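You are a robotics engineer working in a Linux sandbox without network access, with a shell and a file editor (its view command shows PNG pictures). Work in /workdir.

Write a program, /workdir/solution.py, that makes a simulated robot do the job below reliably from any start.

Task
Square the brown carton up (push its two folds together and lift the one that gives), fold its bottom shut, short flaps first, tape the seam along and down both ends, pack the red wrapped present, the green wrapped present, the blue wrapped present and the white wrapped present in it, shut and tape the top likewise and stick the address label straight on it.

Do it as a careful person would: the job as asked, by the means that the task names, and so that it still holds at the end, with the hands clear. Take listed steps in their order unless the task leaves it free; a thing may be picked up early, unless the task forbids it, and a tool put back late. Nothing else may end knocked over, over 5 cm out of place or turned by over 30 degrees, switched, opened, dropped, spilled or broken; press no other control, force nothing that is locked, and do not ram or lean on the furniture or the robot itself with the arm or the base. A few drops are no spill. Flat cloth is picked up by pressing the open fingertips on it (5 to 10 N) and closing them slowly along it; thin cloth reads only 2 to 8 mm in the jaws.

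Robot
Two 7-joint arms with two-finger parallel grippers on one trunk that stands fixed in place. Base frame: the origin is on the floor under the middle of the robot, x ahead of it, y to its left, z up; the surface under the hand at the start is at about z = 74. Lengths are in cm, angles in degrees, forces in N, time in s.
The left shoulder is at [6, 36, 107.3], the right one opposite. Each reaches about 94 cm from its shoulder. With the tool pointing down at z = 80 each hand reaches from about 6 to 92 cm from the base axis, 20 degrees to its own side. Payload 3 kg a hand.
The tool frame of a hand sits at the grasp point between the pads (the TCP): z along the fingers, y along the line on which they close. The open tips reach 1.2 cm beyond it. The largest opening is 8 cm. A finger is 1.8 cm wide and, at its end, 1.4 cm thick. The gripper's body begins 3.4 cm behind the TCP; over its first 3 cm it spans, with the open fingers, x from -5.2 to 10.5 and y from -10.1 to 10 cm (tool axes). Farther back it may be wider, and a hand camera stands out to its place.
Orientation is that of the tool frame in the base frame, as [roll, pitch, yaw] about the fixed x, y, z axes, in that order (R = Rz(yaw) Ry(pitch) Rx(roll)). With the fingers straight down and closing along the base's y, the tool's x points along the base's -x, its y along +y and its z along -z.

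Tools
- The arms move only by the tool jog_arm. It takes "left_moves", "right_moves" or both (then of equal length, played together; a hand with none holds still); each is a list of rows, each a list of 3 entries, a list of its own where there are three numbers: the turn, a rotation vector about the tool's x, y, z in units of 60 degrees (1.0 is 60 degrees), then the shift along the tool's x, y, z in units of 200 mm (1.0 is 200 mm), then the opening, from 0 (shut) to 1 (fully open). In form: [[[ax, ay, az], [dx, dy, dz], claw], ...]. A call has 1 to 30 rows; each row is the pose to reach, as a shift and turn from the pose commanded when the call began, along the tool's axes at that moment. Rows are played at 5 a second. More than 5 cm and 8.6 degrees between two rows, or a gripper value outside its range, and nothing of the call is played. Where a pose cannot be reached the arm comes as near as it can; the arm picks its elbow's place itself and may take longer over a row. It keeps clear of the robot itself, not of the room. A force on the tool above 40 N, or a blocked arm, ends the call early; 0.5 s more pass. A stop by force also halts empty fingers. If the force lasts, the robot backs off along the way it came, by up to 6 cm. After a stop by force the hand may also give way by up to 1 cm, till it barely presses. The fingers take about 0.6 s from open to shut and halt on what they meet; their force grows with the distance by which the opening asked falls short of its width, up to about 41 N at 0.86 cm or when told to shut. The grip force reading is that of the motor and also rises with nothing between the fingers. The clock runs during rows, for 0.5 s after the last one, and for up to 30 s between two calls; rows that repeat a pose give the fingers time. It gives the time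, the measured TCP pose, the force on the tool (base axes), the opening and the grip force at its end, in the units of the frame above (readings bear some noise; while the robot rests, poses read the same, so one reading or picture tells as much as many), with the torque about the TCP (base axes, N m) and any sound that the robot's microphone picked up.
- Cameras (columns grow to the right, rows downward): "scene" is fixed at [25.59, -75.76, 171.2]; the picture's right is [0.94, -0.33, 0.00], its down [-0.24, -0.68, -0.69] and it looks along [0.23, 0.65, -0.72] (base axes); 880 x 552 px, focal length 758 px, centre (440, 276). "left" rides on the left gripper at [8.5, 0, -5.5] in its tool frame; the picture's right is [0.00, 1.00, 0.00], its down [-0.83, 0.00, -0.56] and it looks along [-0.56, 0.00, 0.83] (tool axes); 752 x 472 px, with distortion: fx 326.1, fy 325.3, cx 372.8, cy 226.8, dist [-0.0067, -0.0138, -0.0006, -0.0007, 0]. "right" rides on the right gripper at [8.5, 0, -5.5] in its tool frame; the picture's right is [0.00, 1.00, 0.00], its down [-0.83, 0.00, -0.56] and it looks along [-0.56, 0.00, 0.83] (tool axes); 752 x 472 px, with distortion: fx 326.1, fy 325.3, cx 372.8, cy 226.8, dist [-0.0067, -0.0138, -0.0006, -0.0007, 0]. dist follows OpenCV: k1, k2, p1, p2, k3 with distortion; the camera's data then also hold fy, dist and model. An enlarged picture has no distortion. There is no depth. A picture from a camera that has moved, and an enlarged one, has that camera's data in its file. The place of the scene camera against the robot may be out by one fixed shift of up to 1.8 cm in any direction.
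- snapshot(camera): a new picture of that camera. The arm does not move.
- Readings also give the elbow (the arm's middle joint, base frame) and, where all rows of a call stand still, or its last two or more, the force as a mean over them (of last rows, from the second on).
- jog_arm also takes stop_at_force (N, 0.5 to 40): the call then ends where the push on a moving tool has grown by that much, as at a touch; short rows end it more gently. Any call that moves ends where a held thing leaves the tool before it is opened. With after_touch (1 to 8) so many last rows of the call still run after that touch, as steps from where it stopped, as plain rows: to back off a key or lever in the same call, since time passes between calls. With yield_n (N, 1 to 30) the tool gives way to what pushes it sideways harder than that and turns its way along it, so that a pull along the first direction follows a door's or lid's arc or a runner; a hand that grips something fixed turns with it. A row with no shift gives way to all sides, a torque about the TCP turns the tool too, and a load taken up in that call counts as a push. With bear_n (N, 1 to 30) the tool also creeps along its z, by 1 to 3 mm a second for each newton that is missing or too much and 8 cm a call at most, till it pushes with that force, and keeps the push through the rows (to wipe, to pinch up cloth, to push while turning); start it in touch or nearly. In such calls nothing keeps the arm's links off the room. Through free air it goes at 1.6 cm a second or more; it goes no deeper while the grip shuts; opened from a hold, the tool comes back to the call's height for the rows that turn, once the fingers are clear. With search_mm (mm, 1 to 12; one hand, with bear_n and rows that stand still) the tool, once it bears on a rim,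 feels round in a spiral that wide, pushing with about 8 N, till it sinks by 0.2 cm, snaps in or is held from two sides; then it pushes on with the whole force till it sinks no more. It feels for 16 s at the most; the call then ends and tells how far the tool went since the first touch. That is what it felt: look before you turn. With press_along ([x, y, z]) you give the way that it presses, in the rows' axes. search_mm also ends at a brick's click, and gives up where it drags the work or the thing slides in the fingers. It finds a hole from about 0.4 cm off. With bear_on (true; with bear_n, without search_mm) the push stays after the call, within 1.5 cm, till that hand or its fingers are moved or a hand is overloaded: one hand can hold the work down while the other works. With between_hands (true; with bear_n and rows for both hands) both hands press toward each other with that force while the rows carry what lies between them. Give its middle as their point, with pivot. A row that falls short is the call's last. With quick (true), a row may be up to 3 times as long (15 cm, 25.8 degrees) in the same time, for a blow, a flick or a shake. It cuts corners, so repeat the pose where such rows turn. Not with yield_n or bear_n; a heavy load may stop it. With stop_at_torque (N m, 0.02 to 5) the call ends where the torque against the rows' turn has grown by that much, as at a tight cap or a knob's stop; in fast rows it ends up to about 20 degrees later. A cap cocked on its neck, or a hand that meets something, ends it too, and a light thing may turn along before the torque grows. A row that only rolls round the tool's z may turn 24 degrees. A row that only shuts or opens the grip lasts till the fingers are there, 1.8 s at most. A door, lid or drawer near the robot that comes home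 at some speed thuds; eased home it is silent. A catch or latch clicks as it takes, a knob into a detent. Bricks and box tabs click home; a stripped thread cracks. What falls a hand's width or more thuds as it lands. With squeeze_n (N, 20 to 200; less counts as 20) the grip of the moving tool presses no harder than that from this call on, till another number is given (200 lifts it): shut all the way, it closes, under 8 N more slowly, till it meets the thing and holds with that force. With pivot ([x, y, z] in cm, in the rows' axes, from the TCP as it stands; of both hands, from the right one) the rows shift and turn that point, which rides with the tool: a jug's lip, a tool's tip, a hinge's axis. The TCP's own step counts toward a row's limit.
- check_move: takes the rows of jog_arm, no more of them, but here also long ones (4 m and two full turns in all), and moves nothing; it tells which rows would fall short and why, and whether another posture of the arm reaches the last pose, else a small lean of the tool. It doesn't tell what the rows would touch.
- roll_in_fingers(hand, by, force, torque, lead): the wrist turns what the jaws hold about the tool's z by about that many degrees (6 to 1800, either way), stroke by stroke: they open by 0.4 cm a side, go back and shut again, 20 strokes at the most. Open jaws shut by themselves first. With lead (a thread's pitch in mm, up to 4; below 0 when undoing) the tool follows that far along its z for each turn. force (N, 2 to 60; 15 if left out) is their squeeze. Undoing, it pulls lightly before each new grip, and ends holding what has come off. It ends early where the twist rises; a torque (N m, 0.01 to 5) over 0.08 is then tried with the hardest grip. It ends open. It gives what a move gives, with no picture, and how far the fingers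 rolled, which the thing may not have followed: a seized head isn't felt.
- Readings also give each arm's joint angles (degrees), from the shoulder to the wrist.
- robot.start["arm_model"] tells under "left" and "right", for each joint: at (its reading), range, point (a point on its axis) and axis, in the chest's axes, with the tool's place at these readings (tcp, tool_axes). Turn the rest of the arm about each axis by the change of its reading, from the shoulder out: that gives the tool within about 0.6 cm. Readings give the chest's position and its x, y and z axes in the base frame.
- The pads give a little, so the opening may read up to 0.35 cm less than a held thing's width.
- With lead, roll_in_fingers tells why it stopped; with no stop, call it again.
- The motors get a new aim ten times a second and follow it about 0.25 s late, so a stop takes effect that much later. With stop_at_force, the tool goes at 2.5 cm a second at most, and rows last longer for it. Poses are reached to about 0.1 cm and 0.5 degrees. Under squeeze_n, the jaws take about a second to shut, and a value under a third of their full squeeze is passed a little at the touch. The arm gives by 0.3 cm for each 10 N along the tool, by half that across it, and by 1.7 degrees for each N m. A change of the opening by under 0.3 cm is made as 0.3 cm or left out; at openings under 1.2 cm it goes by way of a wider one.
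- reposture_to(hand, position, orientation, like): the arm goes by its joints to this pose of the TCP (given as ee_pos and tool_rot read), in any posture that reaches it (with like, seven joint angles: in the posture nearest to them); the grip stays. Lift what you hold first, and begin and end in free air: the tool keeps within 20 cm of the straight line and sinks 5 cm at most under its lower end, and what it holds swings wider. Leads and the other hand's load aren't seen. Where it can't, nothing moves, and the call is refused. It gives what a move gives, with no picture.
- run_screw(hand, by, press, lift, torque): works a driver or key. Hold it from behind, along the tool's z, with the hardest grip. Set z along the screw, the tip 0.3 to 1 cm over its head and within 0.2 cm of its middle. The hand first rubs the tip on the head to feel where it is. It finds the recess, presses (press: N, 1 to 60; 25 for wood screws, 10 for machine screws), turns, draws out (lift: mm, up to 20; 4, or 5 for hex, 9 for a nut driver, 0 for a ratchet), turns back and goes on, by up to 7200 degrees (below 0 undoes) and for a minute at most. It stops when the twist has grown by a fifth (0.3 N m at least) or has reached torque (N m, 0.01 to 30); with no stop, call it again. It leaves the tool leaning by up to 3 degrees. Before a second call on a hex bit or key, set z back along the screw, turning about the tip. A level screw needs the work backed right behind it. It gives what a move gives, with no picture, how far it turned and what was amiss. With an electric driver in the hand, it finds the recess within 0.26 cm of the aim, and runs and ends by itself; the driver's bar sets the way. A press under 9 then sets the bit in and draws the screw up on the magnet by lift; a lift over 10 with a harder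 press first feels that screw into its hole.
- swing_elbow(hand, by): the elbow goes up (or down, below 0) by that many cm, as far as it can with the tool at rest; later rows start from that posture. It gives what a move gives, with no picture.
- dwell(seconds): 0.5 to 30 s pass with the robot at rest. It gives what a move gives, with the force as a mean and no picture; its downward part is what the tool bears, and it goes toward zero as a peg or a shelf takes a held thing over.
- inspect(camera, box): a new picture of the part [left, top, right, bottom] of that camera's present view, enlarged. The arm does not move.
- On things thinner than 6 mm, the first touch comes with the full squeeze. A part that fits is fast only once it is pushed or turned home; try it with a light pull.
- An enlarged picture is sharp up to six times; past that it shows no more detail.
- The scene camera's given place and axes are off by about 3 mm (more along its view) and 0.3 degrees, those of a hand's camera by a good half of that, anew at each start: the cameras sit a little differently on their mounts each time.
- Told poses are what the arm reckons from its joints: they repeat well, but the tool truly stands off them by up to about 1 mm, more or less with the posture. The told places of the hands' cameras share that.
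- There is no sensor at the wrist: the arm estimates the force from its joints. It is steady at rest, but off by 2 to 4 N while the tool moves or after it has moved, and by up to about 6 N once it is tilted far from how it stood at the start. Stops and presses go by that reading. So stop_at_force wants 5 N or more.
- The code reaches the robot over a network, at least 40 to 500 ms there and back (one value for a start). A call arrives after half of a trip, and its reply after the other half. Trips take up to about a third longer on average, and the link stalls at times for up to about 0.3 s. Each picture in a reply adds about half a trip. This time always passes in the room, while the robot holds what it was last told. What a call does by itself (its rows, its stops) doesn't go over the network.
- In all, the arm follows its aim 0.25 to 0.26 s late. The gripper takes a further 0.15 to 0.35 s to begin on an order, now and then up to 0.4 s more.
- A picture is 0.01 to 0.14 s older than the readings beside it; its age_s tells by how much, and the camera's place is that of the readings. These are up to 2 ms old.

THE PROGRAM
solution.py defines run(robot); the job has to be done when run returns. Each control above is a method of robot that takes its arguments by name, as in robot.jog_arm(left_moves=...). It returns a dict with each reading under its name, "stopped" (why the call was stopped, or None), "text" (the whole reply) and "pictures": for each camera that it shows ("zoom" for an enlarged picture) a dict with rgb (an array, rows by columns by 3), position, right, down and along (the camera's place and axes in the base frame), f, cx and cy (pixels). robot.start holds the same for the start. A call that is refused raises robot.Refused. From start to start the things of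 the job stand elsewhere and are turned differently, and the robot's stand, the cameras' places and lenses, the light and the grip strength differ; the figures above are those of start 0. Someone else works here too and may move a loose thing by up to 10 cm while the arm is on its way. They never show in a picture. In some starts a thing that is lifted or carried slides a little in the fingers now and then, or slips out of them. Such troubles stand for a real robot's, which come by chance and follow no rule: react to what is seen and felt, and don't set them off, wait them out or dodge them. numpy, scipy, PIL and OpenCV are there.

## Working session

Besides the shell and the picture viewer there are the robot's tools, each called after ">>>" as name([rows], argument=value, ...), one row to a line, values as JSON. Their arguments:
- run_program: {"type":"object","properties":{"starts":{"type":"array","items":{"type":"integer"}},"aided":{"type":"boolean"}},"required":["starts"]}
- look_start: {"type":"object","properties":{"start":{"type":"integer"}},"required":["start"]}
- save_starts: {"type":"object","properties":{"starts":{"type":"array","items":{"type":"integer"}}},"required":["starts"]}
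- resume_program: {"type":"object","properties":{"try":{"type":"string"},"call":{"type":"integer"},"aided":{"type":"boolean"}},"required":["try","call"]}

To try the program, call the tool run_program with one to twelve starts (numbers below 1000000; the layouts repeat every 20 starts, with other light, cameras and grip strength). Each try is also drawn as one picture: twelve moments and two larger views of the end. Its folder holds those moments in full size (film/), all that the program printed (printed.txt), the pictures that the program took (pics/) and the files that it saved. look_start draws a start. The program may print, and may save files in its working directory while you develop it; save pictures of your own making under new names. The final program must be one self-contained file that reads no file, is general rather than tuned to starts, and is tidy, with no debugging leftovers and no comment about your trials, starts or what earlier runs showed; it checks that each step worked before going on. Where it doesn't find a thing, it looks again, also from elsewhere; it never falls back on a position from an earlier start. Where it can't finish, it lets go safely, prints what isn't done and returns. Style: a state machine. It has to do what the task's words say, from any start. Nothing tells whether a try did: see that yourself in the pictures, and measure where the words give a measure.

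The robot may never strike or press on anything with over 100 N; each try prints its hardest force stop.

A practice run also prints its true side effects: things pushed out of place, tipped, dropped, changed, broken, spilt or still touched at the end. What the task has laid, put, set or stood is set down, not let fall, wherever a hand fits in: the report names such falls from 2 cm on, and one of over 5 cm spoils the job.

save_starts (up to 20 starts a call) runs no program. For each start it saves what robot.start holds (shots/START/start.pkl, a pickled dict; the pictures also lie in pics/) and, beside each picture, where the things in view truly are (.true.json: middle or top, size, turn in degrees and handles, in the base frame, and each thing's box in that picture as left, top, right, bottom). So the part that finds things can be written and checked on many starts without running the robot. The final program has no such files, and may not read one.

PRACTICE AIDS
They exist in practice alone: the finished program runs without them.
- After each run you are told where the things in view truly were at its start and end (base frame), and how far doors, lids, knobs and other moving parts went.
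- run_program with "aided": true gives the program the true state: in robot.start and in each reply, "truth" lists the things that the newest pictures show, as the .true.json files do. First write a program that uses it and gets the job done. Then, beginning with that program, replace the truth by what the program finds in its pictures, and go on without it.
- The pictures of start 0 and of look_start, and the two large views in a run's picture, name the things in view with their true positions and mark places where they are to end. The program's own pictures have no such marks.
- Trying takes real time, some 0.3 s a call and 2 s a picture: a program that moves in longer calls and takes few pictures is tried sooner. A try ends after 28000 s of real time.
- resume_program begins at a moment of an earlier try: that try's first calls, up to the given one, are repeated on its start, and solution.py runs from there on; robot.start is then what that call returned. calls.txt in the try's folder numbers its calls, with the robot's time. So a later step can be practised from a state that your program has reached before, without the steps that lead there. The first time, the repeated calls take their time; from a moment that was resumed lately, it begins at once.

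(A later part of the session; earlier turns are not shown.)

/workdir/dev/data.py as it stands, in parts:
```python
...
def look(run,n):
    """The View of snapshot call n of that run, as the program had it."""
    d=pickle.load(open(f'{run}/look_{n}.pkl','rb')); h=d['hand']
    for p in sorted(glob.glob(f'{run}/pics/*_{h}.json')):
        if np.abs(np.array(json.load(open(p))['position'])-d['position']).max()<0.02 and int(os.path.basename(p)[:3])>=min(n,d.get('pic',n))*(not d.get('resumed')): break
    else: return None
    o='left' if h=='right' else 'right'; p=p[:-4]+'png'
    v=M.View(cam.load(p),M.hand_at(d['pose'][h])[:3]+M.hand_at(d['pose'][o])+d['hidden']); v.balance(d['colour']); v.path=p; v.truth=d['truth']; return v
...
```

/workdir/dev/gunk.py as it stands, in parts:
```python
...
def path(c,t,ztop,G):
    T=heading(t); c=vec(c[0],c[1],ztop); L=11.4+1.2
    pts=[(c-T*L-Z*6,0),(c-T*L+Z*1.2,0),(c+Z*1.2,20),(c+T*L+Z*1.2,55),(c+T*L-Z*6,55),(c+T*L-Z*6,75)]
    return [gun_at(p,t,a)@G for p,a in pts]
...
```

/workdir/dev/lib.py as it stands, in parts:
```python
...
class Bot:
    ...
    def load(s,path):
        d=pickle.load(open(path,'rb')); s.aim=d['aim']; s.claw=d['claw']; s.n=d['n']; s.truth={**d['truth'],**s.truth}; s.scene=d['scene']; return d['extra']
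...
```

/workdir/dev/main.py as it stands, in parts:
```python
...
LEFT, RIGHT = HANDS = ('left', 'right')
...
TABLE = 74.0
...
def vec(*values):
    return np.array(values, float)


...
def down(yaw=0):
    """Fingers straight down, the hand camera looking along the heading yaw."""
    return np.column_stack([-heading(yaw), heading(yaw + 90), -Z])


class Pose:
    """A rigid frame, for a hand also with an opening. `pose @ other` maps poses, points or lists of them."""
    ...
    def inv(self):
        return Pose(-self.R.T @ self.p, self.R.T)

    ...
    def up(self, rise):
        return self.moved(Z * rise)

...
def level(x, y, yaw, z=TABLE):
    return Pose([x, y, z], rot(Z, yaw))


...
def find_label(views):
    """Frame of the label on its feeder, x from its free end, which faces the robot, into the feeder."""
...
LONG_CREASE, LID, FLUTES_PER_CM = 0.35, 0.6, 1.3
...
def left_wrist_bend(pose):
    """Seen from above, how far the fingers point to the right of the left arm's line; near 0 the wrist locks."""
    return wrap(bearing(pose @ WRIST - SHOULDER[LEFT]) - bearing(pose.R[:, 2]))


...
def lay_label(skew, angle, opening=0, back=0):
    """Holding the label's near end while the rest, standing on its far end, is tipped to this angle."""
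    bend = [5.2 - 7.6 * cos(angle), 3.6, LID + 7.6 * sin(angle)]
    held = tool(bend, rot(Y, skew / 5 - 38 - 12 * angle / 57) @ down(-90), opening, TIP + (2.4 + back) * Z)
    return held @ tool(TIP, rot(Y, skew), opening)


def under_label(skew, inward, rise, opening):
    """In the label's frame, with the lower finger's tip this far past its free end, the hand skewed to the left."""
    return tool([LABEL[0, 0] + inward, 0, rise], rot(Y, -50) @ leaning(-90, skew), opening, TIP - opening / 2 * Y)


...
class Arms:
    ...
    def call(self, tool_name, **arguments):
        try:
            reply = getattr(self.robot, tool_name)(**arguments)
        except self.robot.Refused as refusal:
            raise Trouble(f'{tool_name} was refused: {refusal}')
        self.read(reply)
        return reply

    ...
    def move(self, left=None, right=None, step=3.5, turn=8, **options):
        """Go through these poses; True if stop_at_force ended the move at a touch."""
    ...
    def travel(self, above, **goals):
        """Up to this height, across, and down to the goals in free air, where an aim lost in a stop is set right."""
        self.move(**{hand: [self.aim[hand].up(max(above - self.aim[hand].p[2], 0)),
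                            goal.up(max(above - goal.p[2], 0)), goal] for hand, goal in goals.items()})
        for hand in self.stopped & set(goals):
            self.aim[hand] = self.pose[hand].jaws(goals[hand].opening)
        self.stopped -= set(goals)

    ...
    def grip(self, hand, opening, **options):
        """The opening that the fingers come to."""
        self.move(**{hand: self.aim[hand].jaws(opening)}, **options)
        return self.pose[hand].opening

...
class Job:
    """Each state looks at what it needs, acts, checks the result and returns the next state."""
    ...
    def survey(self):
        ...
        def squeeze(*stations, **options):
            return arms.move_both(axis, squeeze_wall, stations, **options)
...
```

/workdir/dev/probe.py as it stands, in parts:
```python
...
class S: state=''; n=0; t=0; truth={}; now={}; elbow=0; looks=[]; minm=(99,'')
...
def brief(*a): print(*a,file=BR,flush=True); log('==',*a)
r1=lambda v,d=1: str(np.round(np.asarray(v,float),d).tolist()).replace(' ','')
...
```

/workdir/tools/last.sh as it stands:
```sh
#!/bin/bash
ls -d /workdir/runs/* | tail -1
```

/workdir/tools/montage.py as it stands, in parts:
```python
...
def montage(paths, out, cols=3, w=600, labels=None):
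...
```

```bash
cd /workdir; sed -n 425,440p runs/067_start192/log.txt | cut -c1-230; echo; grep -n "take_label\|stick_label\|label" runs/067_start197/log.txt | head -30 | cut -c1-260; echo; for r in runs/06[4-7]_start*; do echo $r $(grep -c "stick_label #" $r/brief.txt) $(grep -m1 "find_label_on_lid" $r/brief.txt | cut -c1-90) $(grep -m1 -A0 "take_label:.*g[0-9]* q" $r/log.txt >/dev/null; grep "take_label" $r/log.txt | grep " o0\.[0-9]* " | head -1 | sed 's/.*| l//' ); done; cat tools/v.sh; cat tools/montage.py
```

```text
#348 t748  take_label:1961 | l[66.8,19.5,95.3] F[0,3,1] o0.03 g39 q[34,19,-24,117,-127,6,50]
== >stick_label #348 t748 
#349 t750  stick_label:1967 | l[52.6,5.2,101.2] F[2,0,2] o0.03 g39 q[53,-1,-16,137,-85,32,24]
#350 t752  stick_label:1968 | l[52.7,5.2,94.2] F[2,1,2] o0.03 g39 q[52,8,-16,135,-96,30,39]
#351 t755  stick_label:1969 | l[49.8,4.9,87.4] F[2,0,2] o0.03 g39 q[54,15,-19,135,-87,21,35]
#352 t756  stick_label:1970 | l[49.8,4.9,87.4] F[1,1,1] o1.22 g0 q[54,15,-19,135,-87,20,35]
#353 t759  stick_label:1971 | l[47.9,4.7,89.8] F[1,2,2] o1.22 g0 q[55,10,-18,139,-83,23,31]
#354 t761  stick_label:1972 | l[44.9,4.5,93.7] F[2,1,2] o1.22 g0 q[57,0,-15,144,-76,28,24]
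#355 t763  stick_label:1975 | l[54.1,2.3,98.5] F[-1,0,0] o7.96 g0 q[49,12,-14,116,4,52,-52]
#356 snapshot left stick_label:1976
==  #356 find_label_on_lid  NONE true[50.3,1.3,92.9]-96.0 tilt89 tilt89
== TROUBLE #356 stick_label the label is not on the carton
== >look_again #356 t763 
#357 t766  views_across:1283 measure:1291 | l[49.2,13.5,111.9] F[1,0,0] o7.96 g0 q[49,-13,-20,125,-5,67,-33] | r[49.2,-10.0,111.9] F[0,1,3] o7.99 g0 q[20,-10,10,122,2,67,-36]
#358 t767 rep views_across:1284 measure:1291 | l[49.2,13.6,112.0] F[1,0,0] o7.96 g0 q[22,-12,5,125,1,67,-38]
#359 snapshot left views_across:1285 measure:1291

494:== >take_label #407 t886 r[-0.2,-4.1,2.0]t0 g[0.2,3.8,2.2]t0 b[-0.1,-4.2,5.1]t0 w[0.1,3.7,5.7]t0
495:#408 t889  stand_by:1300 take_label:1942 | r[42.5,-43.0,112.0] F[1,0,-1] o8.0 g0 q[5,-34,-13,143,-8,71,-68]
496:#409 t892  take_label:1944 | l[55.4,28.1,98.5] F[0,-1,0] o8.0 g0 q[-13,-2,22,134,1,47,-44]
497:#410 snapshot left take_label:1945
498:#411 snapshot right carton_stayed:1304 take_label:1951
500:#412 t897  take_label:1957 | l[52.6,27.7,89.6] F[0,0,1] o3.48 g0 q[-8,3,18,148,-139,25,64]
501:#413 t903  take_label:1958 | l[56.0,28.3,85.2] F[-1,1,2] o3.48 g0 q[-11,15,20,141,-143,30,65]
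502:#414 t905  take_label:1959 | l[54.9,28.0,83.9] F[0,1,0] o0.04 g34 q[-11,16,21,143,-145,32,67] stopped in row 7 (left hand): the force on the tool passed its limit at 40 N (the readings are from after the stop); the commanded
503:== #414 ['take_label:1959'] stopped in row 7 (left hand): the force on the tool passed its limit at 40 N (the readings are from after the stop); the commanded
504:== TROUBLE #414 take_label stopped in row 7 (left hand): the force on the tool passed its limit at 40 N (the readings are from after the stop)
512:== >take_label #419 t913 r[0.0,-4.1,2.0]t0 g[0.3,3.9,2.2]t0 b[0.1,-4.2,5.1]t0 w[0.3,3.8,5.7]t0
513:#420 t916  stand_by:1300 take_label:1942 | r[42.4,-43.0,112.0] F[0,1,-1] o8.0 g0 q[5,-35,-14,144,-8,70,-68]
514:#421 t920  take_label:1944 | l[55.6,28.3,98.5] F[1,0,-1] o7.96 g0 q[10,-1,-1,134,0,48,-41]
515:#422 snapshot left take_label:1945
516:==  #422 find_label  NONE true[53.1,25.2,92.9]-60.0 tilt90
517:#423 t922  take_label:1944 | l[55.6,28.3,98.6] F[1,0,-2] o7.96 g0 q[10,-1,-1,134,0,48,-41]
518:#424 snapshot left take_label:1945
519:==  #424 find_label  NONE true[53.0,25.1,93.0]-55.0 tilt91
520:#425 t924  take_label:1944 | l[55.5,28.3,111.6] F[-1,0,-1] o7.96 g0 q[10,-10,-1,123,0,67,-41]
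521:#426 snapshot left take_label:1945
522:==  #426 find_label  NONE true[53.1,25.1,105.9]-56.0 tilt90
523:#427 t926  take_label:1944 | l[55.6,28.3,98.5] F[0,2,-1] o7.96 g0 q[10,-1,-1,134,0,48,-41]
524:#428 snapshot left take_label:1945
525:==  #428 find_label  NONE true[53.2,25.0,92.9]-51.0 tilt90
526:== TROUBLE #428 take_label the label was not found
532:== >take_label #431 t930 r[-0.1,-3.9,2.0]t0 g[0.3,4.0,2.2]t0 b[-0.1,-4.1,5.1]t0 w[0.3,3.9,5.7]t0
533:#432 t933  stand_by:1300 take_label:1942 | r[42.6,-43.1,112.0] F[0,1,0] o8.0 g0 q[5,-34,-14,143,-8,70,-68]
534:#433 t936  take_label:1944 | l[55.5,28.3,98.6] F[-1,1,-2] o7.96 g0 q[9,-2,0,134,0,47,-41]
535:#434 snapshot left take_label:1945
536:==  #434 find_label  NONE true[53.4,25.1,92.9]-50.0 tilt87

runs/064_start140 1 #352 find_label_on_lid [53.3,5.9,9.8] err[0.0,0.0,-0.2] z84.5 tilt0 [65.7,24.5,83.8] F[2,0,1] o0.03 g42 q[22,29,-11,118,-159,16,82]
runs/064_start141 0
runs/064_start142 0
runs/064_start143 1 #371 find_label_on_lid [58.0,0.3,1.2] err[-0.2,-0.1,0.2] z84.5 tilt0 [78.9,25.4,83.9] F[-2,-2,2] o0.05 g19 q[18,46,-15,92,-117,8,47]
runs/064_start144 0
runs/064_start145 1 #340 find_label_on_lid [46.4,-19.8,20.4] err[0.0,-0.1,-0.6] z84.5 tilt0 [66.6,24.3,83.8] F[0,-2,2] o0.03 g26 q[22,29,-11,119,-128,21,61]
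runs/064_start146 1 #417 find_label_on_lid [49.0,-18.1,16.5] err[0.1,0.0,-0.5] z84.5 tilt0 [60.7,24.2,83.8] F[-4,2,2] o0.03 g30 q[21,22,-8,130,-134,25,67]
runs/064_start147 1 #343 find_label_on_lid [55.9,-0.7,5.4] err[0.3,0.1,0.4] z84.5 tilt0 [70.9,19.7,83.9] F[4,0,1] o0.03 g32 q[12,36,0,106,-140,15,59]
runs/064_start148 0
runs/064_start149 1 #337 find_label_on_lid [53.4,-18.9,8.6] err[-0.0,0.1,-0.4] z84.5 tilt0 [73.4,19.2,84.0] F[1,2,1] o0.02 g26 q[24,39,-12,103,-116,16,50]
runs/064_start150 1 #341 find_label_on_lid [58.7,-4.2,-0.2] err[-0.3,0.2,-0.2] z84.5 tilt0 [70.7,19.5,83.9] F[4,0,0] o0.03 g26 q[3,35,10,109,-139,19,53]
runs/064_start151 1 #334 find_label_on_lid [45.3,-12.1,27.7] err[0.0,0.3,-0.3] z84.5 tilt0 [62.1,20.6,83.8] F[0,2,4] o0.03 g38 q[3,25,12,125,-151,23,66]
runs/065_start161 0
runs/065_start162 1 #493 find_label_on_lid [56.6,1.3,-0.3] err[0.2,0.1,-0.3] z84.5 tilt0 [69.2,30.1,83.8] F[-1,0,-4] o0.04 g28 q[-3,31,8,116,-155,22,51]
runs/065_start164 0
runs/065_start165 1 #410 find_label_on_lid [48.3,-16.4,26.8] err[-0.3,0.3,-0.2] z84.6 tilt0 [66.3,24.4,84.0] F[0,3,4] o0.02 g46 q[14,28,-3,120,-128,24,59]
runs/065_start166 1 #498 find_label_on_lid [44.1,-22.7,29.3] err[-0.0,0.3,0.3] z84.5 tilt0 [60.6,24.4,83.9] F[0,0,-2] o0.03 g28 q[12,22,2,131,-135,28,64]
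runs/065_start168 1 #450 find_label_on_lid [51.0,-19.4,11.2] err[0.0,0.3,0.2] z84.5 tilt0 [61.4,23.0,83.8] F[2,0,2] o0.03 g45 q[27,24,-11,128,-122,27,62]
runs/065_start169 1 #467 find_label_on_lid [53.8,-19.3,-3.3] err[-0.1,-0.0,-0.3] z84.5 tilt0 [73.0,19.4,84.0] F[4,2,4] o0.04 g40 q[16,37,-3,105,-117,20,46]
runs/065_start172 0
runs/065_start173 1 #411 find_label_on_lid [53.1,10.1,3.0] err[-0.1,0.1,-0.0] z84.5 tilt0 [62.8,27.8,83.9] F[2,0,2] o0.03 g36 q[2,24,7,129,-147,28,53]
runs/065_start176 1 #478 find_label_on_lid [44.9,-22.8,28.8] err[-0.0,0.2,-0.2] z84.5 tilt0 [60.9,26.0,83.9] F[2,-2,2] o0.03 g23 q[7,22,3,130,-147,26,62]
runs/065_start177 1 #439 find_label_on_lid [46.2,-11.5,21.1] err[-0.3,-0.0,0.1] z84.5 tilt0 [54.8,27.8,83.9] F[5,0,0] o0.03 g25 q[-10,16,20,143,-144,33,67]
runs/065_start179 1 #437 find_label_on_lid [48.9,7.5,2.0] err[0.0,0.1,-0.0] z84.5 tilt0 [63.0,22.0,83.8] F[2,0,2] o0.03 g32 q[6,25,8,125,-146,25,56]
runs/066_start180 1 #353 find_label_on_lid [56.5,7.2,0.8] err[-0.1,0.1,-0.2] z84.5 tilt0 [65.8,24.2,83.8] F[1,0,2] o0.03 g33 q[-2,28,12,121,-143,24,56]
runs/066_start181 1 #351 find_label_on_lid [42.0,-22.6,29.4] err[0.1,0.3,0.4] z84.6 tilt2 [59.8,26.8,83.8] F[-3,1,1] o0.03 g26 q[4,21,6,134,-148,29,56]
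runs/066_start182 1 #341 find_label_on_lid [51.5,0.3,14.4] err[-0.1,-0.1,-0.6] z84.5 tilt0 [68.9,30.2,83.8] F[3,-2,0] o0.04 g22 q[13,31,-7,115,-160,19,63]
runs/066_start183 1 #335 find_label_on_lid [58.4,4.5,-0.1] err[-0.1,0.1,-0.1] z84.5 tilt0 [79.0,25.5,83.9] F[0,-4,1] o0.04 g33 q[26,48,-25,89,-119,2,55]
runs/066_start184 1 #352 find_label_on_lid [47.6,-12.0,26.0] err[-0.2,-0.0,-0.0] z84.5 tilt0 [69.2,22.5,83.9] F[2,-1,1] o0.03 g28 q[4,32,7,113,-138,20,53]
runs/066_start185 1 #338 find_label_on_lid [50.8,-19.3,11.0] err[-0.1,-0.1,-0.0] z84.5 tilt0 [66.5,24.2,83.9] F[-1,0,-1] o0.03 g32 q[16,29,-5,119,-128,23,59]
runs/066_start186 1 #361 find_label_on_lid [46.3,-20.3,27.5] err[-0.0,-0.1,-0.5] z84.5 tilt0 [60.6,24.3,83.8] F[-2,2,1] o0.04 g25 q[15,22,-1,131,-134,27,65]
runs/066_start187 1 #356 find_label_on_lid [59.4,-2.8,-9.4] err[-0.1,-0.1,-0.4] z84.5 tilt0 [70.6,19.3,83.9] F[3,1,1] o0.04 g30 q[1,36,12,109,-134,21,48]
runs/066_start188 0
runs/066_start189 1 #336 find_label_on_lid [53.5,-22.1,8.9] err[0.1,0.3,-0.1] z84.5 tilt0 [73.0,19.6,83.9] F[2,-2,3] o0.02 g35 q[24,38,-13,104,-117,15,50]
runs/066_start190 1 #334 find_label_on_lid [59.6,-4.1,-0.2] err[-0.2,0.0,-0.2] z84.5 tilt0 [70.8,19.4,83.9] F[1,-2,0] o0.03 g43 q[18,36,-6,107,-138,14,60]
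runs/066_start191 1 #338 find_label_on_lid [51.8,-17.6,13.8] err[0.2,-0.1,-0.2] z84.5 tilt0 [62.0,20.2,83.8] F[0,2,3] o0.03 g44 q[9,25,6,126,-146,24,64]
runs/067_start192 1 #356 find_label_on_lid NONE true[50.3,1.3,92.9]-96.0 tilt89 tilt89 [65.7,19.5,83.9] F[1,0,2] o0.03 g39 q[26,30,-11,116,-146,17,72]
runs/067_start193 1 #344 find_label_on_lid [52.4,11.1,5.5] err[-0.1,0.2,-0.5] z84.5 tilt0 [62.8,27.8,83.9] F[4,0,1] o0.03 g44 q[-2,24,11,129,-146,29,51]
runs/067_start194 1 #417 find_label_on_lid NONE true[49.9,5.8,92.9]-98.0 tilt91 tilt91 [67.4,29.5,83.9] F[5,-1,-1] o0.03 g42 q[-6,29,12,119,-142,23,53]
runs/067_start195 0
runs/067_start196 1 #363 find_label_on_lid [49.1,-15.1,21.5] err[-0.1,0.1,-0.5] z84.5 tilt0 [60.9,25.8,83.8] F[2,2,3] o0.03 g33 q[-7,23,17,131,-146,28,57]
runs/067_start197 0 [54.9,28.0,83.9] F[0,1,0] o0.04 g34 q[-11,16,21,143,-145,32,67] stopped in row 7 (left hand): the force on the tool passed its limit at 40 N (the readings are from after the stop); the commanded
runs/067_start198 1 #326 find_label_on_lid [50.9,6.8,2.5] err[1.1,0.4,-0.5] z84.5 tilt0 [61.0,24.6,83.8] F[2,1,-2] o0.04 g39 q[16,22,-4,129,-150,23,71]
runs/067_start199 1 #339 find_label_on_lid [49.8,7.7,0.9] err[-0.2,0.0,-0.1] z84.5 tilt0 [62.5,21.8,83.9] F[2,-1,2] o0.02 g38 q[-12,27,26,128,-143,30,48]
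runs/067_start201 0
runs/067_start206 1 #335 find_label_on_lid [50.8,-18.6,13.6] err[-0.0,0.4,-0.4] z84.5 tilt0 [60.7,24.6,83.9] F[4,1,0] o0.05 g24 q[21,22,-8,130,-136,25,68]
runs/067_start208 1 #354 find_label_on_lid [50.2,-19.2,14.1] err[-0.3,0.3,0.1] z84.5 tilt0 [61.2,22.8,83.9] F[3,-1,3] o0.03 g31 q[27,24,-11,129,-122,27,62]
runs/067_start209 1 #338 find_label_on_lid [53.9,-18.9,10.8] err[0.1,-0.0,-0.2] z84.5 tilt0 [73.3,19.2,83.8] F[1,1,-1] o0.03 g28 q[22,38,-9,104,-116,17,48]
#!/bin/bash
# montage of the newest run's pictures: v.sh cols width [sed range]
cd /workdir; d=${RUN:-$(tools/last.sh)}
python3 tools/montage.py view/m.png ${1:-3} ${2:-500} $(ls $d/pics/*.png | grep -v /000_ | sed -n "${3:-1,\$p}")
import sys
from PIL import Image, ImageDraw
def montage(paths, out, cols=3, w=600, labels=None):
    ims=[Image.open(p).convert('RGB') if isinstance(p,str) else p for p in paths]
    ims=[i.resize((w,int(i.height*w/i.width)),Image.LANCZOS) for i in ims]
    h=max(i.height for i in ims)
    rows=(len(ims)+cols-1)//cols
    M=Image.new('RGB',(cols*w,rows*h))
    d=ImageDraw.Draw(M)
    for k,i in enumerate(ims):
        M.paste(i,((k%cols)*w,(k//cols)*h))
        l=labels[k] if labels else (paths[k][-30:] if isinstance(paths[k],str) else str(k))
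        d.text(((k%cols)*w+3,(k//cols)*h+3),l,fill=(255,255,0))
    M.save(out)
if __name__=='__main__':
    montage(sys.argv[4:],sys.argv[1],int(sys.argv[2]),int(sys.argv[3]))
```

```bash
cd /workdir; cat dev/data.py; ls runs/067_start192/pics | grep png | tr '\n' ' ' | tail -c 900; echo; tail -5 runs/067_start192/calls.txt; ls runs/067_start192/film
```

```text
import glob, json, re, numpy as np, cam
def things(path):
    try: T=json.load(open(path.replace('.png','.true.json')))['things']
    except FileNotFoundError: return {}
    return {t['name']+(str(t['size'][0]) if t['name']=='wrapped present' else ''):t for t in T}
def survey():
    out=[]
    for d in sorted(glob.glob('/workdir/runs/04[123]_*')):
        n=int(d.split('start')[1])
        if n==21: continue
        ps=sorted(glob.glob(d+'/pics/*.png')); T={}
        for p in ps+glob.glob(f'/workdir/shots/{n%20}/pics/*.png'): T={**things(p),**T}
        out.append((n,[p for p in ps if not p.split('/')[-1].startswith('000')],T))
    return sorted(out,key=lambda o:o[0]%20)
GUN={20:(58.5,-38.0,10),41:(55.8,-45.9,26),22:(60.8,-35.4,10),23:(69.9,-32.0,-6),25:(60.9,-42.9,13),26:(57.2,-46.2,25),28:(47.6,-45.4,9),30:(63.5,-43.0,10),31:(55.4,-42.8,5),33:(54.6,-33.0,29),34:(59.6,-40.8,-9),35:(50.7,-34.9,6),37:(42.6,-40.3,12),38:(53.5,-38.0,10)}
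import main as M, cv2
def grow(s,m): c=s.mean(0); return s+m*np.sign(s-c)
CAMP=M.Pose([8.5,0,-5.5],np.column_stack([[0,1,0],[-0.8268,0,-0.5625],[-0.5625,0,0.8268]]))
def view(path,opening=8):
    c=cam.load(path); T=M.Pose(c['position'],np.column_stack([c['right'],c['down'],c['along']]))@CAMP.inv()
    v=M.View(c,[T@grow(s,0.25) for s in M.hand_solids(opening)[:3]]); v.tool=T; v.path=path; return v
def draw(v,solids,col=(0,255,0),im=None):
    if im is None:
        c=cam.load(v.path); im=cv2.undistort(c['rgb'],*cam.KD(c))[...,::-1].copy(); im[~v.seen]//=2
    for s in solids: cv2.polylines(im,[cv2.convexHull(np.int32(np.clip(v.project(s),-3000,3000)*8))],True,col,1,cv2.LINE_AA,3)
    return im
def sheet(ims,cols,w,path='/workdir/view/m.png'):
    ims=[cv2.resize(i,(w,w*i.shape[0]//i.shape[1]),interpolation=cv2.INTER_AREA) for i in ims]
    ims+= [ims[0]*0]*(-len(ims)%cols)
    cv2.imwrite(path,np.vstack([np.hstack(ims[i:i+cols]) for i in range(0,len(ims),cols)]))
Q=[]
def spy():
    s0,f0=M.spot,M.fit
    def s(*a,**k): r=s0(*a,**k); Q.append('s%.2f'%r[1]); return r
    def f(*a,**k): r=f0(*a,**k); Q.append('m%.2f'%r[1]); return r
    c0=M.climb
    def c(*a,**k): r=c0(*a,**k); Q.append('c%.2f'%r[1]) if abs(r[1])<3 else 0; return r
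    M.spot,M.fit,M.climb=s,f,c
def q(): r='['+' '.join(Q)+']'; Q.clear(); return r
def views(ps):
    V=[view(p) for p in ps]; tc=[V[0].table_colour(),V[1].table_colour()]
    for i,v in enumerate(V): v.balance(tc[i%2])
    return V
def gray(e): return cv2.cvtColor(np.uint8(np.clip(e*127+127,0,255)),cv2.COLOR_GRAY2BGR)
import pickle, os
def look(run,n):
    """The View of snapshot call n of that run, as the program had it."""
    d=pickle.load(open(f'{run}/look_{n}.pkl','rb')); h=d['hand']
    for p in sorted(glob.glob(f'{run}/pics/*_{h}.json')):
        if np.abs(np.array(json.load(open(p))['position'])-d['position']).max()<0.02 and int(os.path.basename(p)[:3])>=min(n,d.get('pic',n))*(not d.get('resumed')): break
    else: return None
    o='left' if h=='right' else 'right'; p=p[:-4]+'png'
    v=M.View(cam.load(p),M.hand_at(d['pose'][h])[:3]+M.hand_at(d['pose'][o])+d['hidden']); v.balance(d['colour']); v.path=p; v.truth=d['truth']; return v
def fits(pattern):
    for f in sorted(glob.glob('/workdir/runs/'+pattern+'/fit_*.pkl'),key=lambda f:(os.path.dirname(f),int(f.split('_')[-1][:-4]))):
        d=pickle.load(open(f,'rb')); d['run']=os.path.dirname(f); d['tag']=f.split('/')[-2].replace('start','')+'#'+f.split('_')[-1][:-4]; yield d
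def true_flaps(d):
    """true (long +1,-1, short +1,-1) upper flap angles in the fitted frame, and the true centre there"""
    T=d['truth']; K=d['got'].frame; end='bottom' if T['brown carton front bottom flap']['centre'][2]>T['brown carton front wall' if 'brown carton front wall' in T else 'brown carton']['centre'][2] else 'top'
    w={n:K.inv()@M.vec(*T['brown carton'+('' if n=='front' else f' {n} wall')]['centre']) for n in('front','back','left','right')}
    a=lambda n:T.get(f'brown carton {n} {end} flap',{}).get('now',np.nan)
    return [a(n) for n in sorted(('front','back'),key=lambda n:-w[n][1])]+[a(n) for n in sorted(('left','right'),key=lambda n:-w[n][0])],(w['front']+w['back'])/2
.png 178_right.png 192_left.png 193_right.png 200_left.png 201_right.png 205_left.png 208_left.png 215_right.png 223_left.png 224_right.png 228_left.png 231_left.png 238_right.png 243_left.png 244_right.png 249_left.png 252_left.png 258_right.png 264_left.png 265_right.png 269_left.png 272_left.png 275_left.png 282_right.png 287_left.png 288_right.png 294_left.png 295_right.png 303_left.png 304_right.png 313_left.png 314_right.png 321_left.png 322_right.png 342_left.png 343_right.png 347_right.png 349_right.png 387_left.png 388_right.png 391_left.png 392_right.png 406_left.png 409_left.png 410_right.png 413_left.png 415_left.png 417_left.png 419_left.png 421_left.png 422_right.png 425_left.png 427_left.png 429_left.png 431_left.png 433_left.png 434_right.png 438_left.png 440_left.png 442_left.png 444_left.png 446_left.png 447_right.png 450_left.png 452_left.png 454_left.png 456_left.png 
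401 820.5 s snapshot
402 822.8 s jog_arm
403 822.9 s snapshot
404 825.2 s jog_arm
405 825.3 s snapshot
00_0s.png
01_41s.png
02_65s.png
03_106s.png
04_139s.png
05_202s.png
06_251s.png
07_357s.png
08_442s.png
09_612s.png
10_724s.png
11_825s.png
```

```bash
cd /workdir/dev; cat > /tmp/a.py <<'E'
import data,glob
ps=[]
for r,ns in (('067_start192',(342,356,359,360)),('067_start197',(410,422))):
    for n in ns:
        try: v=data.look('/workdir/runs/'+r,n); ps.append(v.path); print(r,n,v.path)
        except Exception as e: print(r,n,e)
import sys; sys.path.insert(0,'../tools')
from montage import montage
montage(ps,'/workdir/view/m.png',2,750)
E
PYTHONPATH=. python3 /tmp/a.py
```

```text
Traceback (most recent call last):
  File "/tmp/a.py", line 1, in <module>
    import data,glob
  File "/workdir/dev/data.py", line 1, in <module>
    import glob, json, re, numpy as np, cam
  File "/workdir/dev/cam.py", line 1, in <module>
    import numpy as np, json, cv2
ModuleNotFoundError: No module named 'cv2'
```

View /workdir/view/m.png

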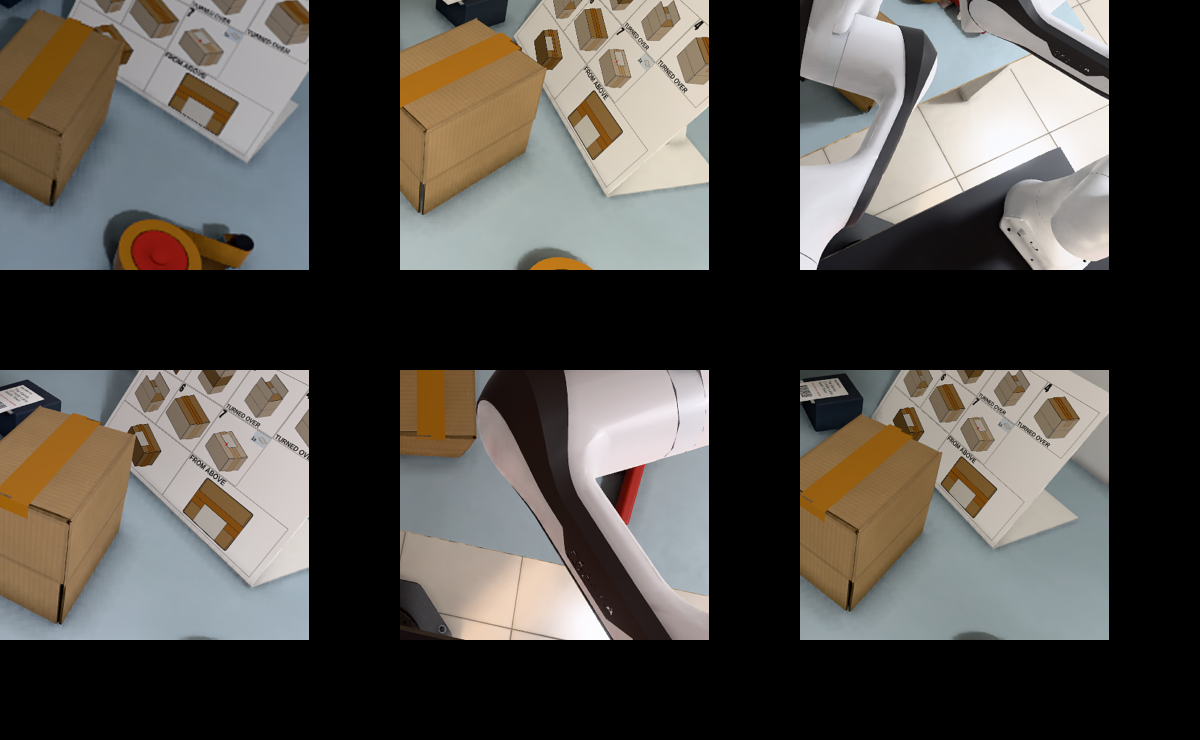

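```bash
cd /workdir/dev; echo $PYTHONPATH; sed -i '1i import sys; sys.path.insert(0,"/workdir/dev")' /tmp/a.py; python3 /tmp/a.py
```

```text
067_start192 342 /workdir/runs/067_start192/pics/391_left.png
067_start192 356 /workdir/runs/067_start192/pics/406_left.png
067_start192 359 /workdir/runs/067_start192/pics/409_left.png
067_start192 360 /workdir/runs/067_start192/pics/410_right.png
067_start197 410 /workdir/runs/067_start197/pics/463_left.png
067_start197 422 /workdir/runs/067_start197/pics/476_left.png
```

View /workdir/view/m.png

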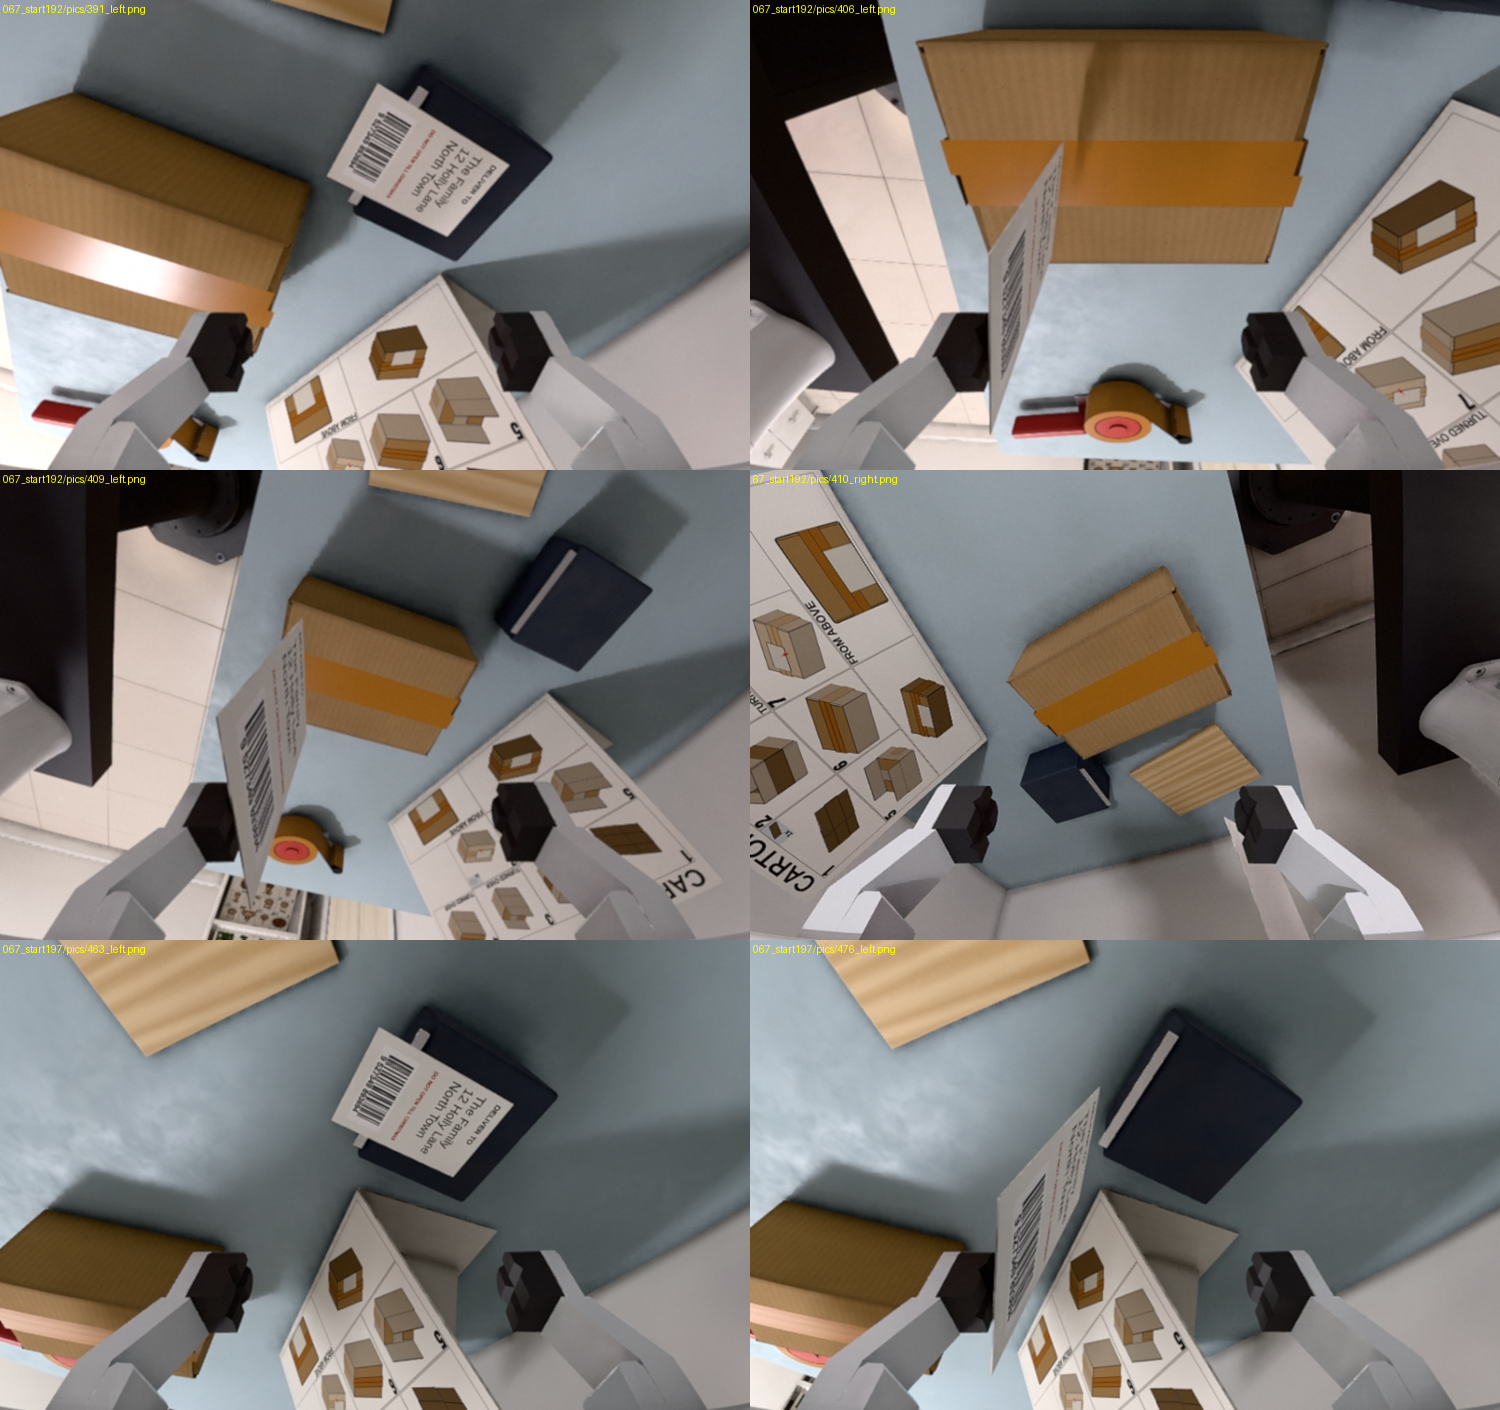

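```bash
cd /workdir; ls runs/067_start192 | grep -v "look_\|fit_\|state_"; python3 - <<'E'
import pickle,sys
sys.path.insert(0,'dev')
import main
for r,n in (('067_start192',356),('067_start193',344),('067_start192',342)):
    d=pickle.load(open(f'runs/{r}/look_{n}.pkl','rb'))
    print({k:v for k,v in d['truth'].items() if 'label' in k})
E
grep -n "snapshot\|heard" runs/067_start193/log.txt | tail -5; grep -c . runs/067_start193/log.txt; for r in 193 196 198 194; do grep "stick_label" runs/067_start$r/log.txt | sed -n '2,8p' | cut -c1-120; done
```

```text
brief.txt
calls.txt
film
film.png
log.txt
main_used.py
pics
printed.txt
solution.py
{'address label': {'name': 'address label', 'centre': [50.3, 1.3, 92.9], 'size': [7.6, 11.4, 0.0], 'yaw': -96.0, 'tilt': 89, 'foot_top_z': [86.8, 99.0]}}
{'address label': {'name': 'address label', 'centre': [52.5, 10.9, 84.5], 'size': [7.6, 11.4, 0.0], 'yaw': -84.0, 'tilt': 0, 'foot_top_z': [84.4, 84.6]}}
{'address label': {'name': 'address label', 'centre': [70.4, 19.5, 81.5], 'size': [7.6, 11.4, 0.0], 'yaw': -90.0, 'tilt': 0, 'foot_top_z': [81.4, 81.6]}, 'label feeder': {'name': 'label feeder', 'centre': [73.0, 19.5, 77.7], 'size': [12.0, 11.8, 7.5], 'yaw': -90.0, 'tilt': 0, 'foot_top_z': [74.0, 81.5]}}
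392:#327 snapshot right views_across:1285 measure:1291
397:#330 snapshot left take_label:1945
398:#331 snapshot right carton_stayed:1304 take_label:1951
413:#344 snapshot left stick_label:1976
425:#355 snapshot left stick_label:1984
429
#337 t691  stick_label:1967 | l[51.4,10.4,101.4] F[2,1,1] o0.03 g44 q[16,-3,23,138,-67,50,11]
#338 t692  stick_label:1968 | l[51.5,10.4,94.4] F[0,1,2] o0.03 g44 q[17,6,23,137,-77,49,23]
#339 t696  stick_label:1969 | l[48.6,10.2,87.5] F[1,1,3] o0.03 g44 q[16,13,23,137,-71,45,18]
#340 t696  stick_label:1970 | l[48.6,10.2,87.5] F[0,0,1] o1.22 g0 q[16,13,23,137,-71,45,18]
#341 t699  stick_label:1971 | l[46.9,10.0,90.0] F[1,1,0] o1.22 g0 q[16,8,25,140,-66,46,15]
#342 t701  stick_label:1972 | l[44.1,9.8,94.1] F[2,0,-1] o1.22 g0 q[18,-2,27,145,-57,46,9]
#343 t703  stick_label:1975 | l[52.7,7.9,98.5] F[-2,1,1] o7.97 g0 q[13,6,19,125,-2,49,-52]
#356 t857  stick_label:1967 | l[48.1,-15.7,101.2] F[3,3,2] o0.03 g33 q[36,32,34,94,-66,83,26]
#357 t859  stick_label:1968 | l[48.0,-15.7,94.2] F[2,1,4] o0.03 g33 q[38,37,31,95,-69,79,32]
#358 t862  stick_label:1969 | l[45.4,-16.8,87.4] F[1,2,3] o0.03 g33 q[34,43,34,95,-64,73,31]
#359 t864  stick_label:1970 | l[45.4,-16.8,87.4] F[0,0,3] o1.23 g0 q[34,43,34,95,-64,73,31]
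#360 t867  stick_label:1971 | l[43.8,-17.5,89.8] F[1,1,0] o1.23 g0 q[35,40,35,95,-62,75,31]
#361 t869  stick_label:1972 | l[40.9,-18.5,93.8] F[1,1,0] o1.23 g0 q[36,37,37,95,-59,79,30]
#362 t871  stick_label:1975 | l[50.2,-18.0,98.5] F[1,0,-2] o7.95 g0 q[13,42,50,86,-33,68,0]
#319 t790  stick_label:1967 | l[49.8,6.4,101.3] F[1,2,-2] o0.04 g40 q[33,-6,4,142,-85,30,22]
#320 t792  stick_label:1968 | l[49.8,6.4,94.2] F[0,1,-3] o0.04 g40 q[32,4,5,141,-99,31,38]
#321 t796  stick_label:1969 | l[46.9,6.3,87.4] F[0,1,-2] o0.04 g40 q[31,11,5,140,-92,25,34]
#322 t797  stick_label:1970 | l[46.9,6.3,87.4] F[0,1,-2] o1.26 g0 q[31,11,5,140,-92,25,34]
#323 t800  stick_label:1971 | l[45.1,6.3,89.8] F[1,1,-3] o1.26 g0 q[32,5,6,144,-87,25,30]
#324 t802  stick_label:1972 | l[42.1,6.3,93.7] F[2,0,-3] o1.26 g0 q[33,-4,8,150,-76,27,22]
#325 t805  stick_label:1975 | l[51.1,3.4,98.5] F[0,2,-2] o7.96 g0 q[35,7,1,123,0,50,-53]
#410 t860  stick_label:1967 | l[52.3,9.8,101.3] F[1,-1,-3] o0.03 g42 q[13,-5,20,141,-79,33,19]
#411 t862  stick_label:1968 | l[52.3,9.8,94.3] F[-1,0,-2] o0.03 g42 q[14,5,21,140,-93,36,33]
#412 t866  stick_label:1969 | l[49.5,9.5,87.5] F[-1,0,-1] o0.03 g42 q[13,12,21,140,-87,32,29]
#413 t867  stick_label:1970 | l[49.4,9.4,87.5] F[0,0,-2] o1.22 g0 q[13,12,21,140,-87,31,29]
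#414 t870  stick_label:1971 | l[47.7,9.3,89.8] F[1,0,-2] o1.22 g0 q[13,6,22,143,-81,31,25]
#415 t871  stick_label:1972 | l[44.7,9.0,93.9] F[0,0,-2] o1.22 g0 q[15,-4,24,148,-69,30,17]
#416 t873  stick_label:1975 | l[53.8,7.0,98.6] F[1,-2,0] o8.0 g0 q[15,8,17,122,-3,50,-51]
```

```bash
cd /workdir
cat > dev/lab.py <<'E'
import probe, main as M
from main import *
from probe import S, brief, r1
def tell(job,tag,hand=LEFT):
    job.arms.look(hand); t=S.now.get('address label')
    if not t: brief(tag,'unseen'); return None
    p=job.arms.pose[LEFT]; brief(tag,'in hand',r1(p.inv()@vec(*t['centre'])),'z',t['foot_top_z'],'tilt',t['tilt'],'size',t['size'],'o',p.opening,'g%.0f'%job.arms.squeeze[LEFT]); return t
def pick(job,squeeze=200):
    arms,scene=job.arms,job.scene
    arms.travel(TABLE+25,left=scene.label@Pose([-4,0,17],down(-60),8),right=Pose([45,-35,112],down(0),8))
    label=find_label([arms.look(LEFT)])
    job.skew=np.clip((22+left_wrist_bend(label@under_label(0,0,0,0)))/1.75,0,22)
    under=lambda *st:[label@under_label(job.skew,*s) for s in st]
    beside=label@level(-3,-14,15,0)@under_label(job.skew,0,14,3.5)
    arms.move(left=[Pose(beside.p,down(-60),3.5),beside,*under((-1.5,6,3.5))])
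    arms.move(left=under((-1,-1.4,3.5),(1,-1.1,3.5),(1.3,0.3,3.5),(1.9,1.6,3.5)),step=0.6)
    tell(job,'peeled')
    arms.move(left=under(*((1.9,1.6,o) for o in (3,2.5,2,1.5,1,0.5,0))),squeeze_n=squeeze)
    arms.grip(LEFT,0); tell(job,'shut')
    arms.move(left=under((2.2,3,0),(2.8,6,0),(3,13,0)),step=0.6); tell(job,'lifted')
def run(robot):
    job=S.job=Job(robot); arms=job.arms; job.survey()
    pick(job)
    frame=level(*job.flat.p[:2],0,TABLE+0.7-LID)
    arms.move(left=frame@lay_label(job.skew,57).up(14),step=2.5); tell(job,'over')
    arms.grip(LEFT,1.2); tell(job,'open1.2')
    arms.call('dwell',seconds=3); tell(job,'3 s')
    arms.grip(LEFT,6); tell(job,'open6')
    arms.call('dwell',seconds=5); tell(job,'5 s')
E
cat > solution.py <<'E'
import sys; sys.path.insert(0,'/workdir/dev')
import lab
def run(robot):
    lab.run(robot)
E
```

```text
(no output)
```

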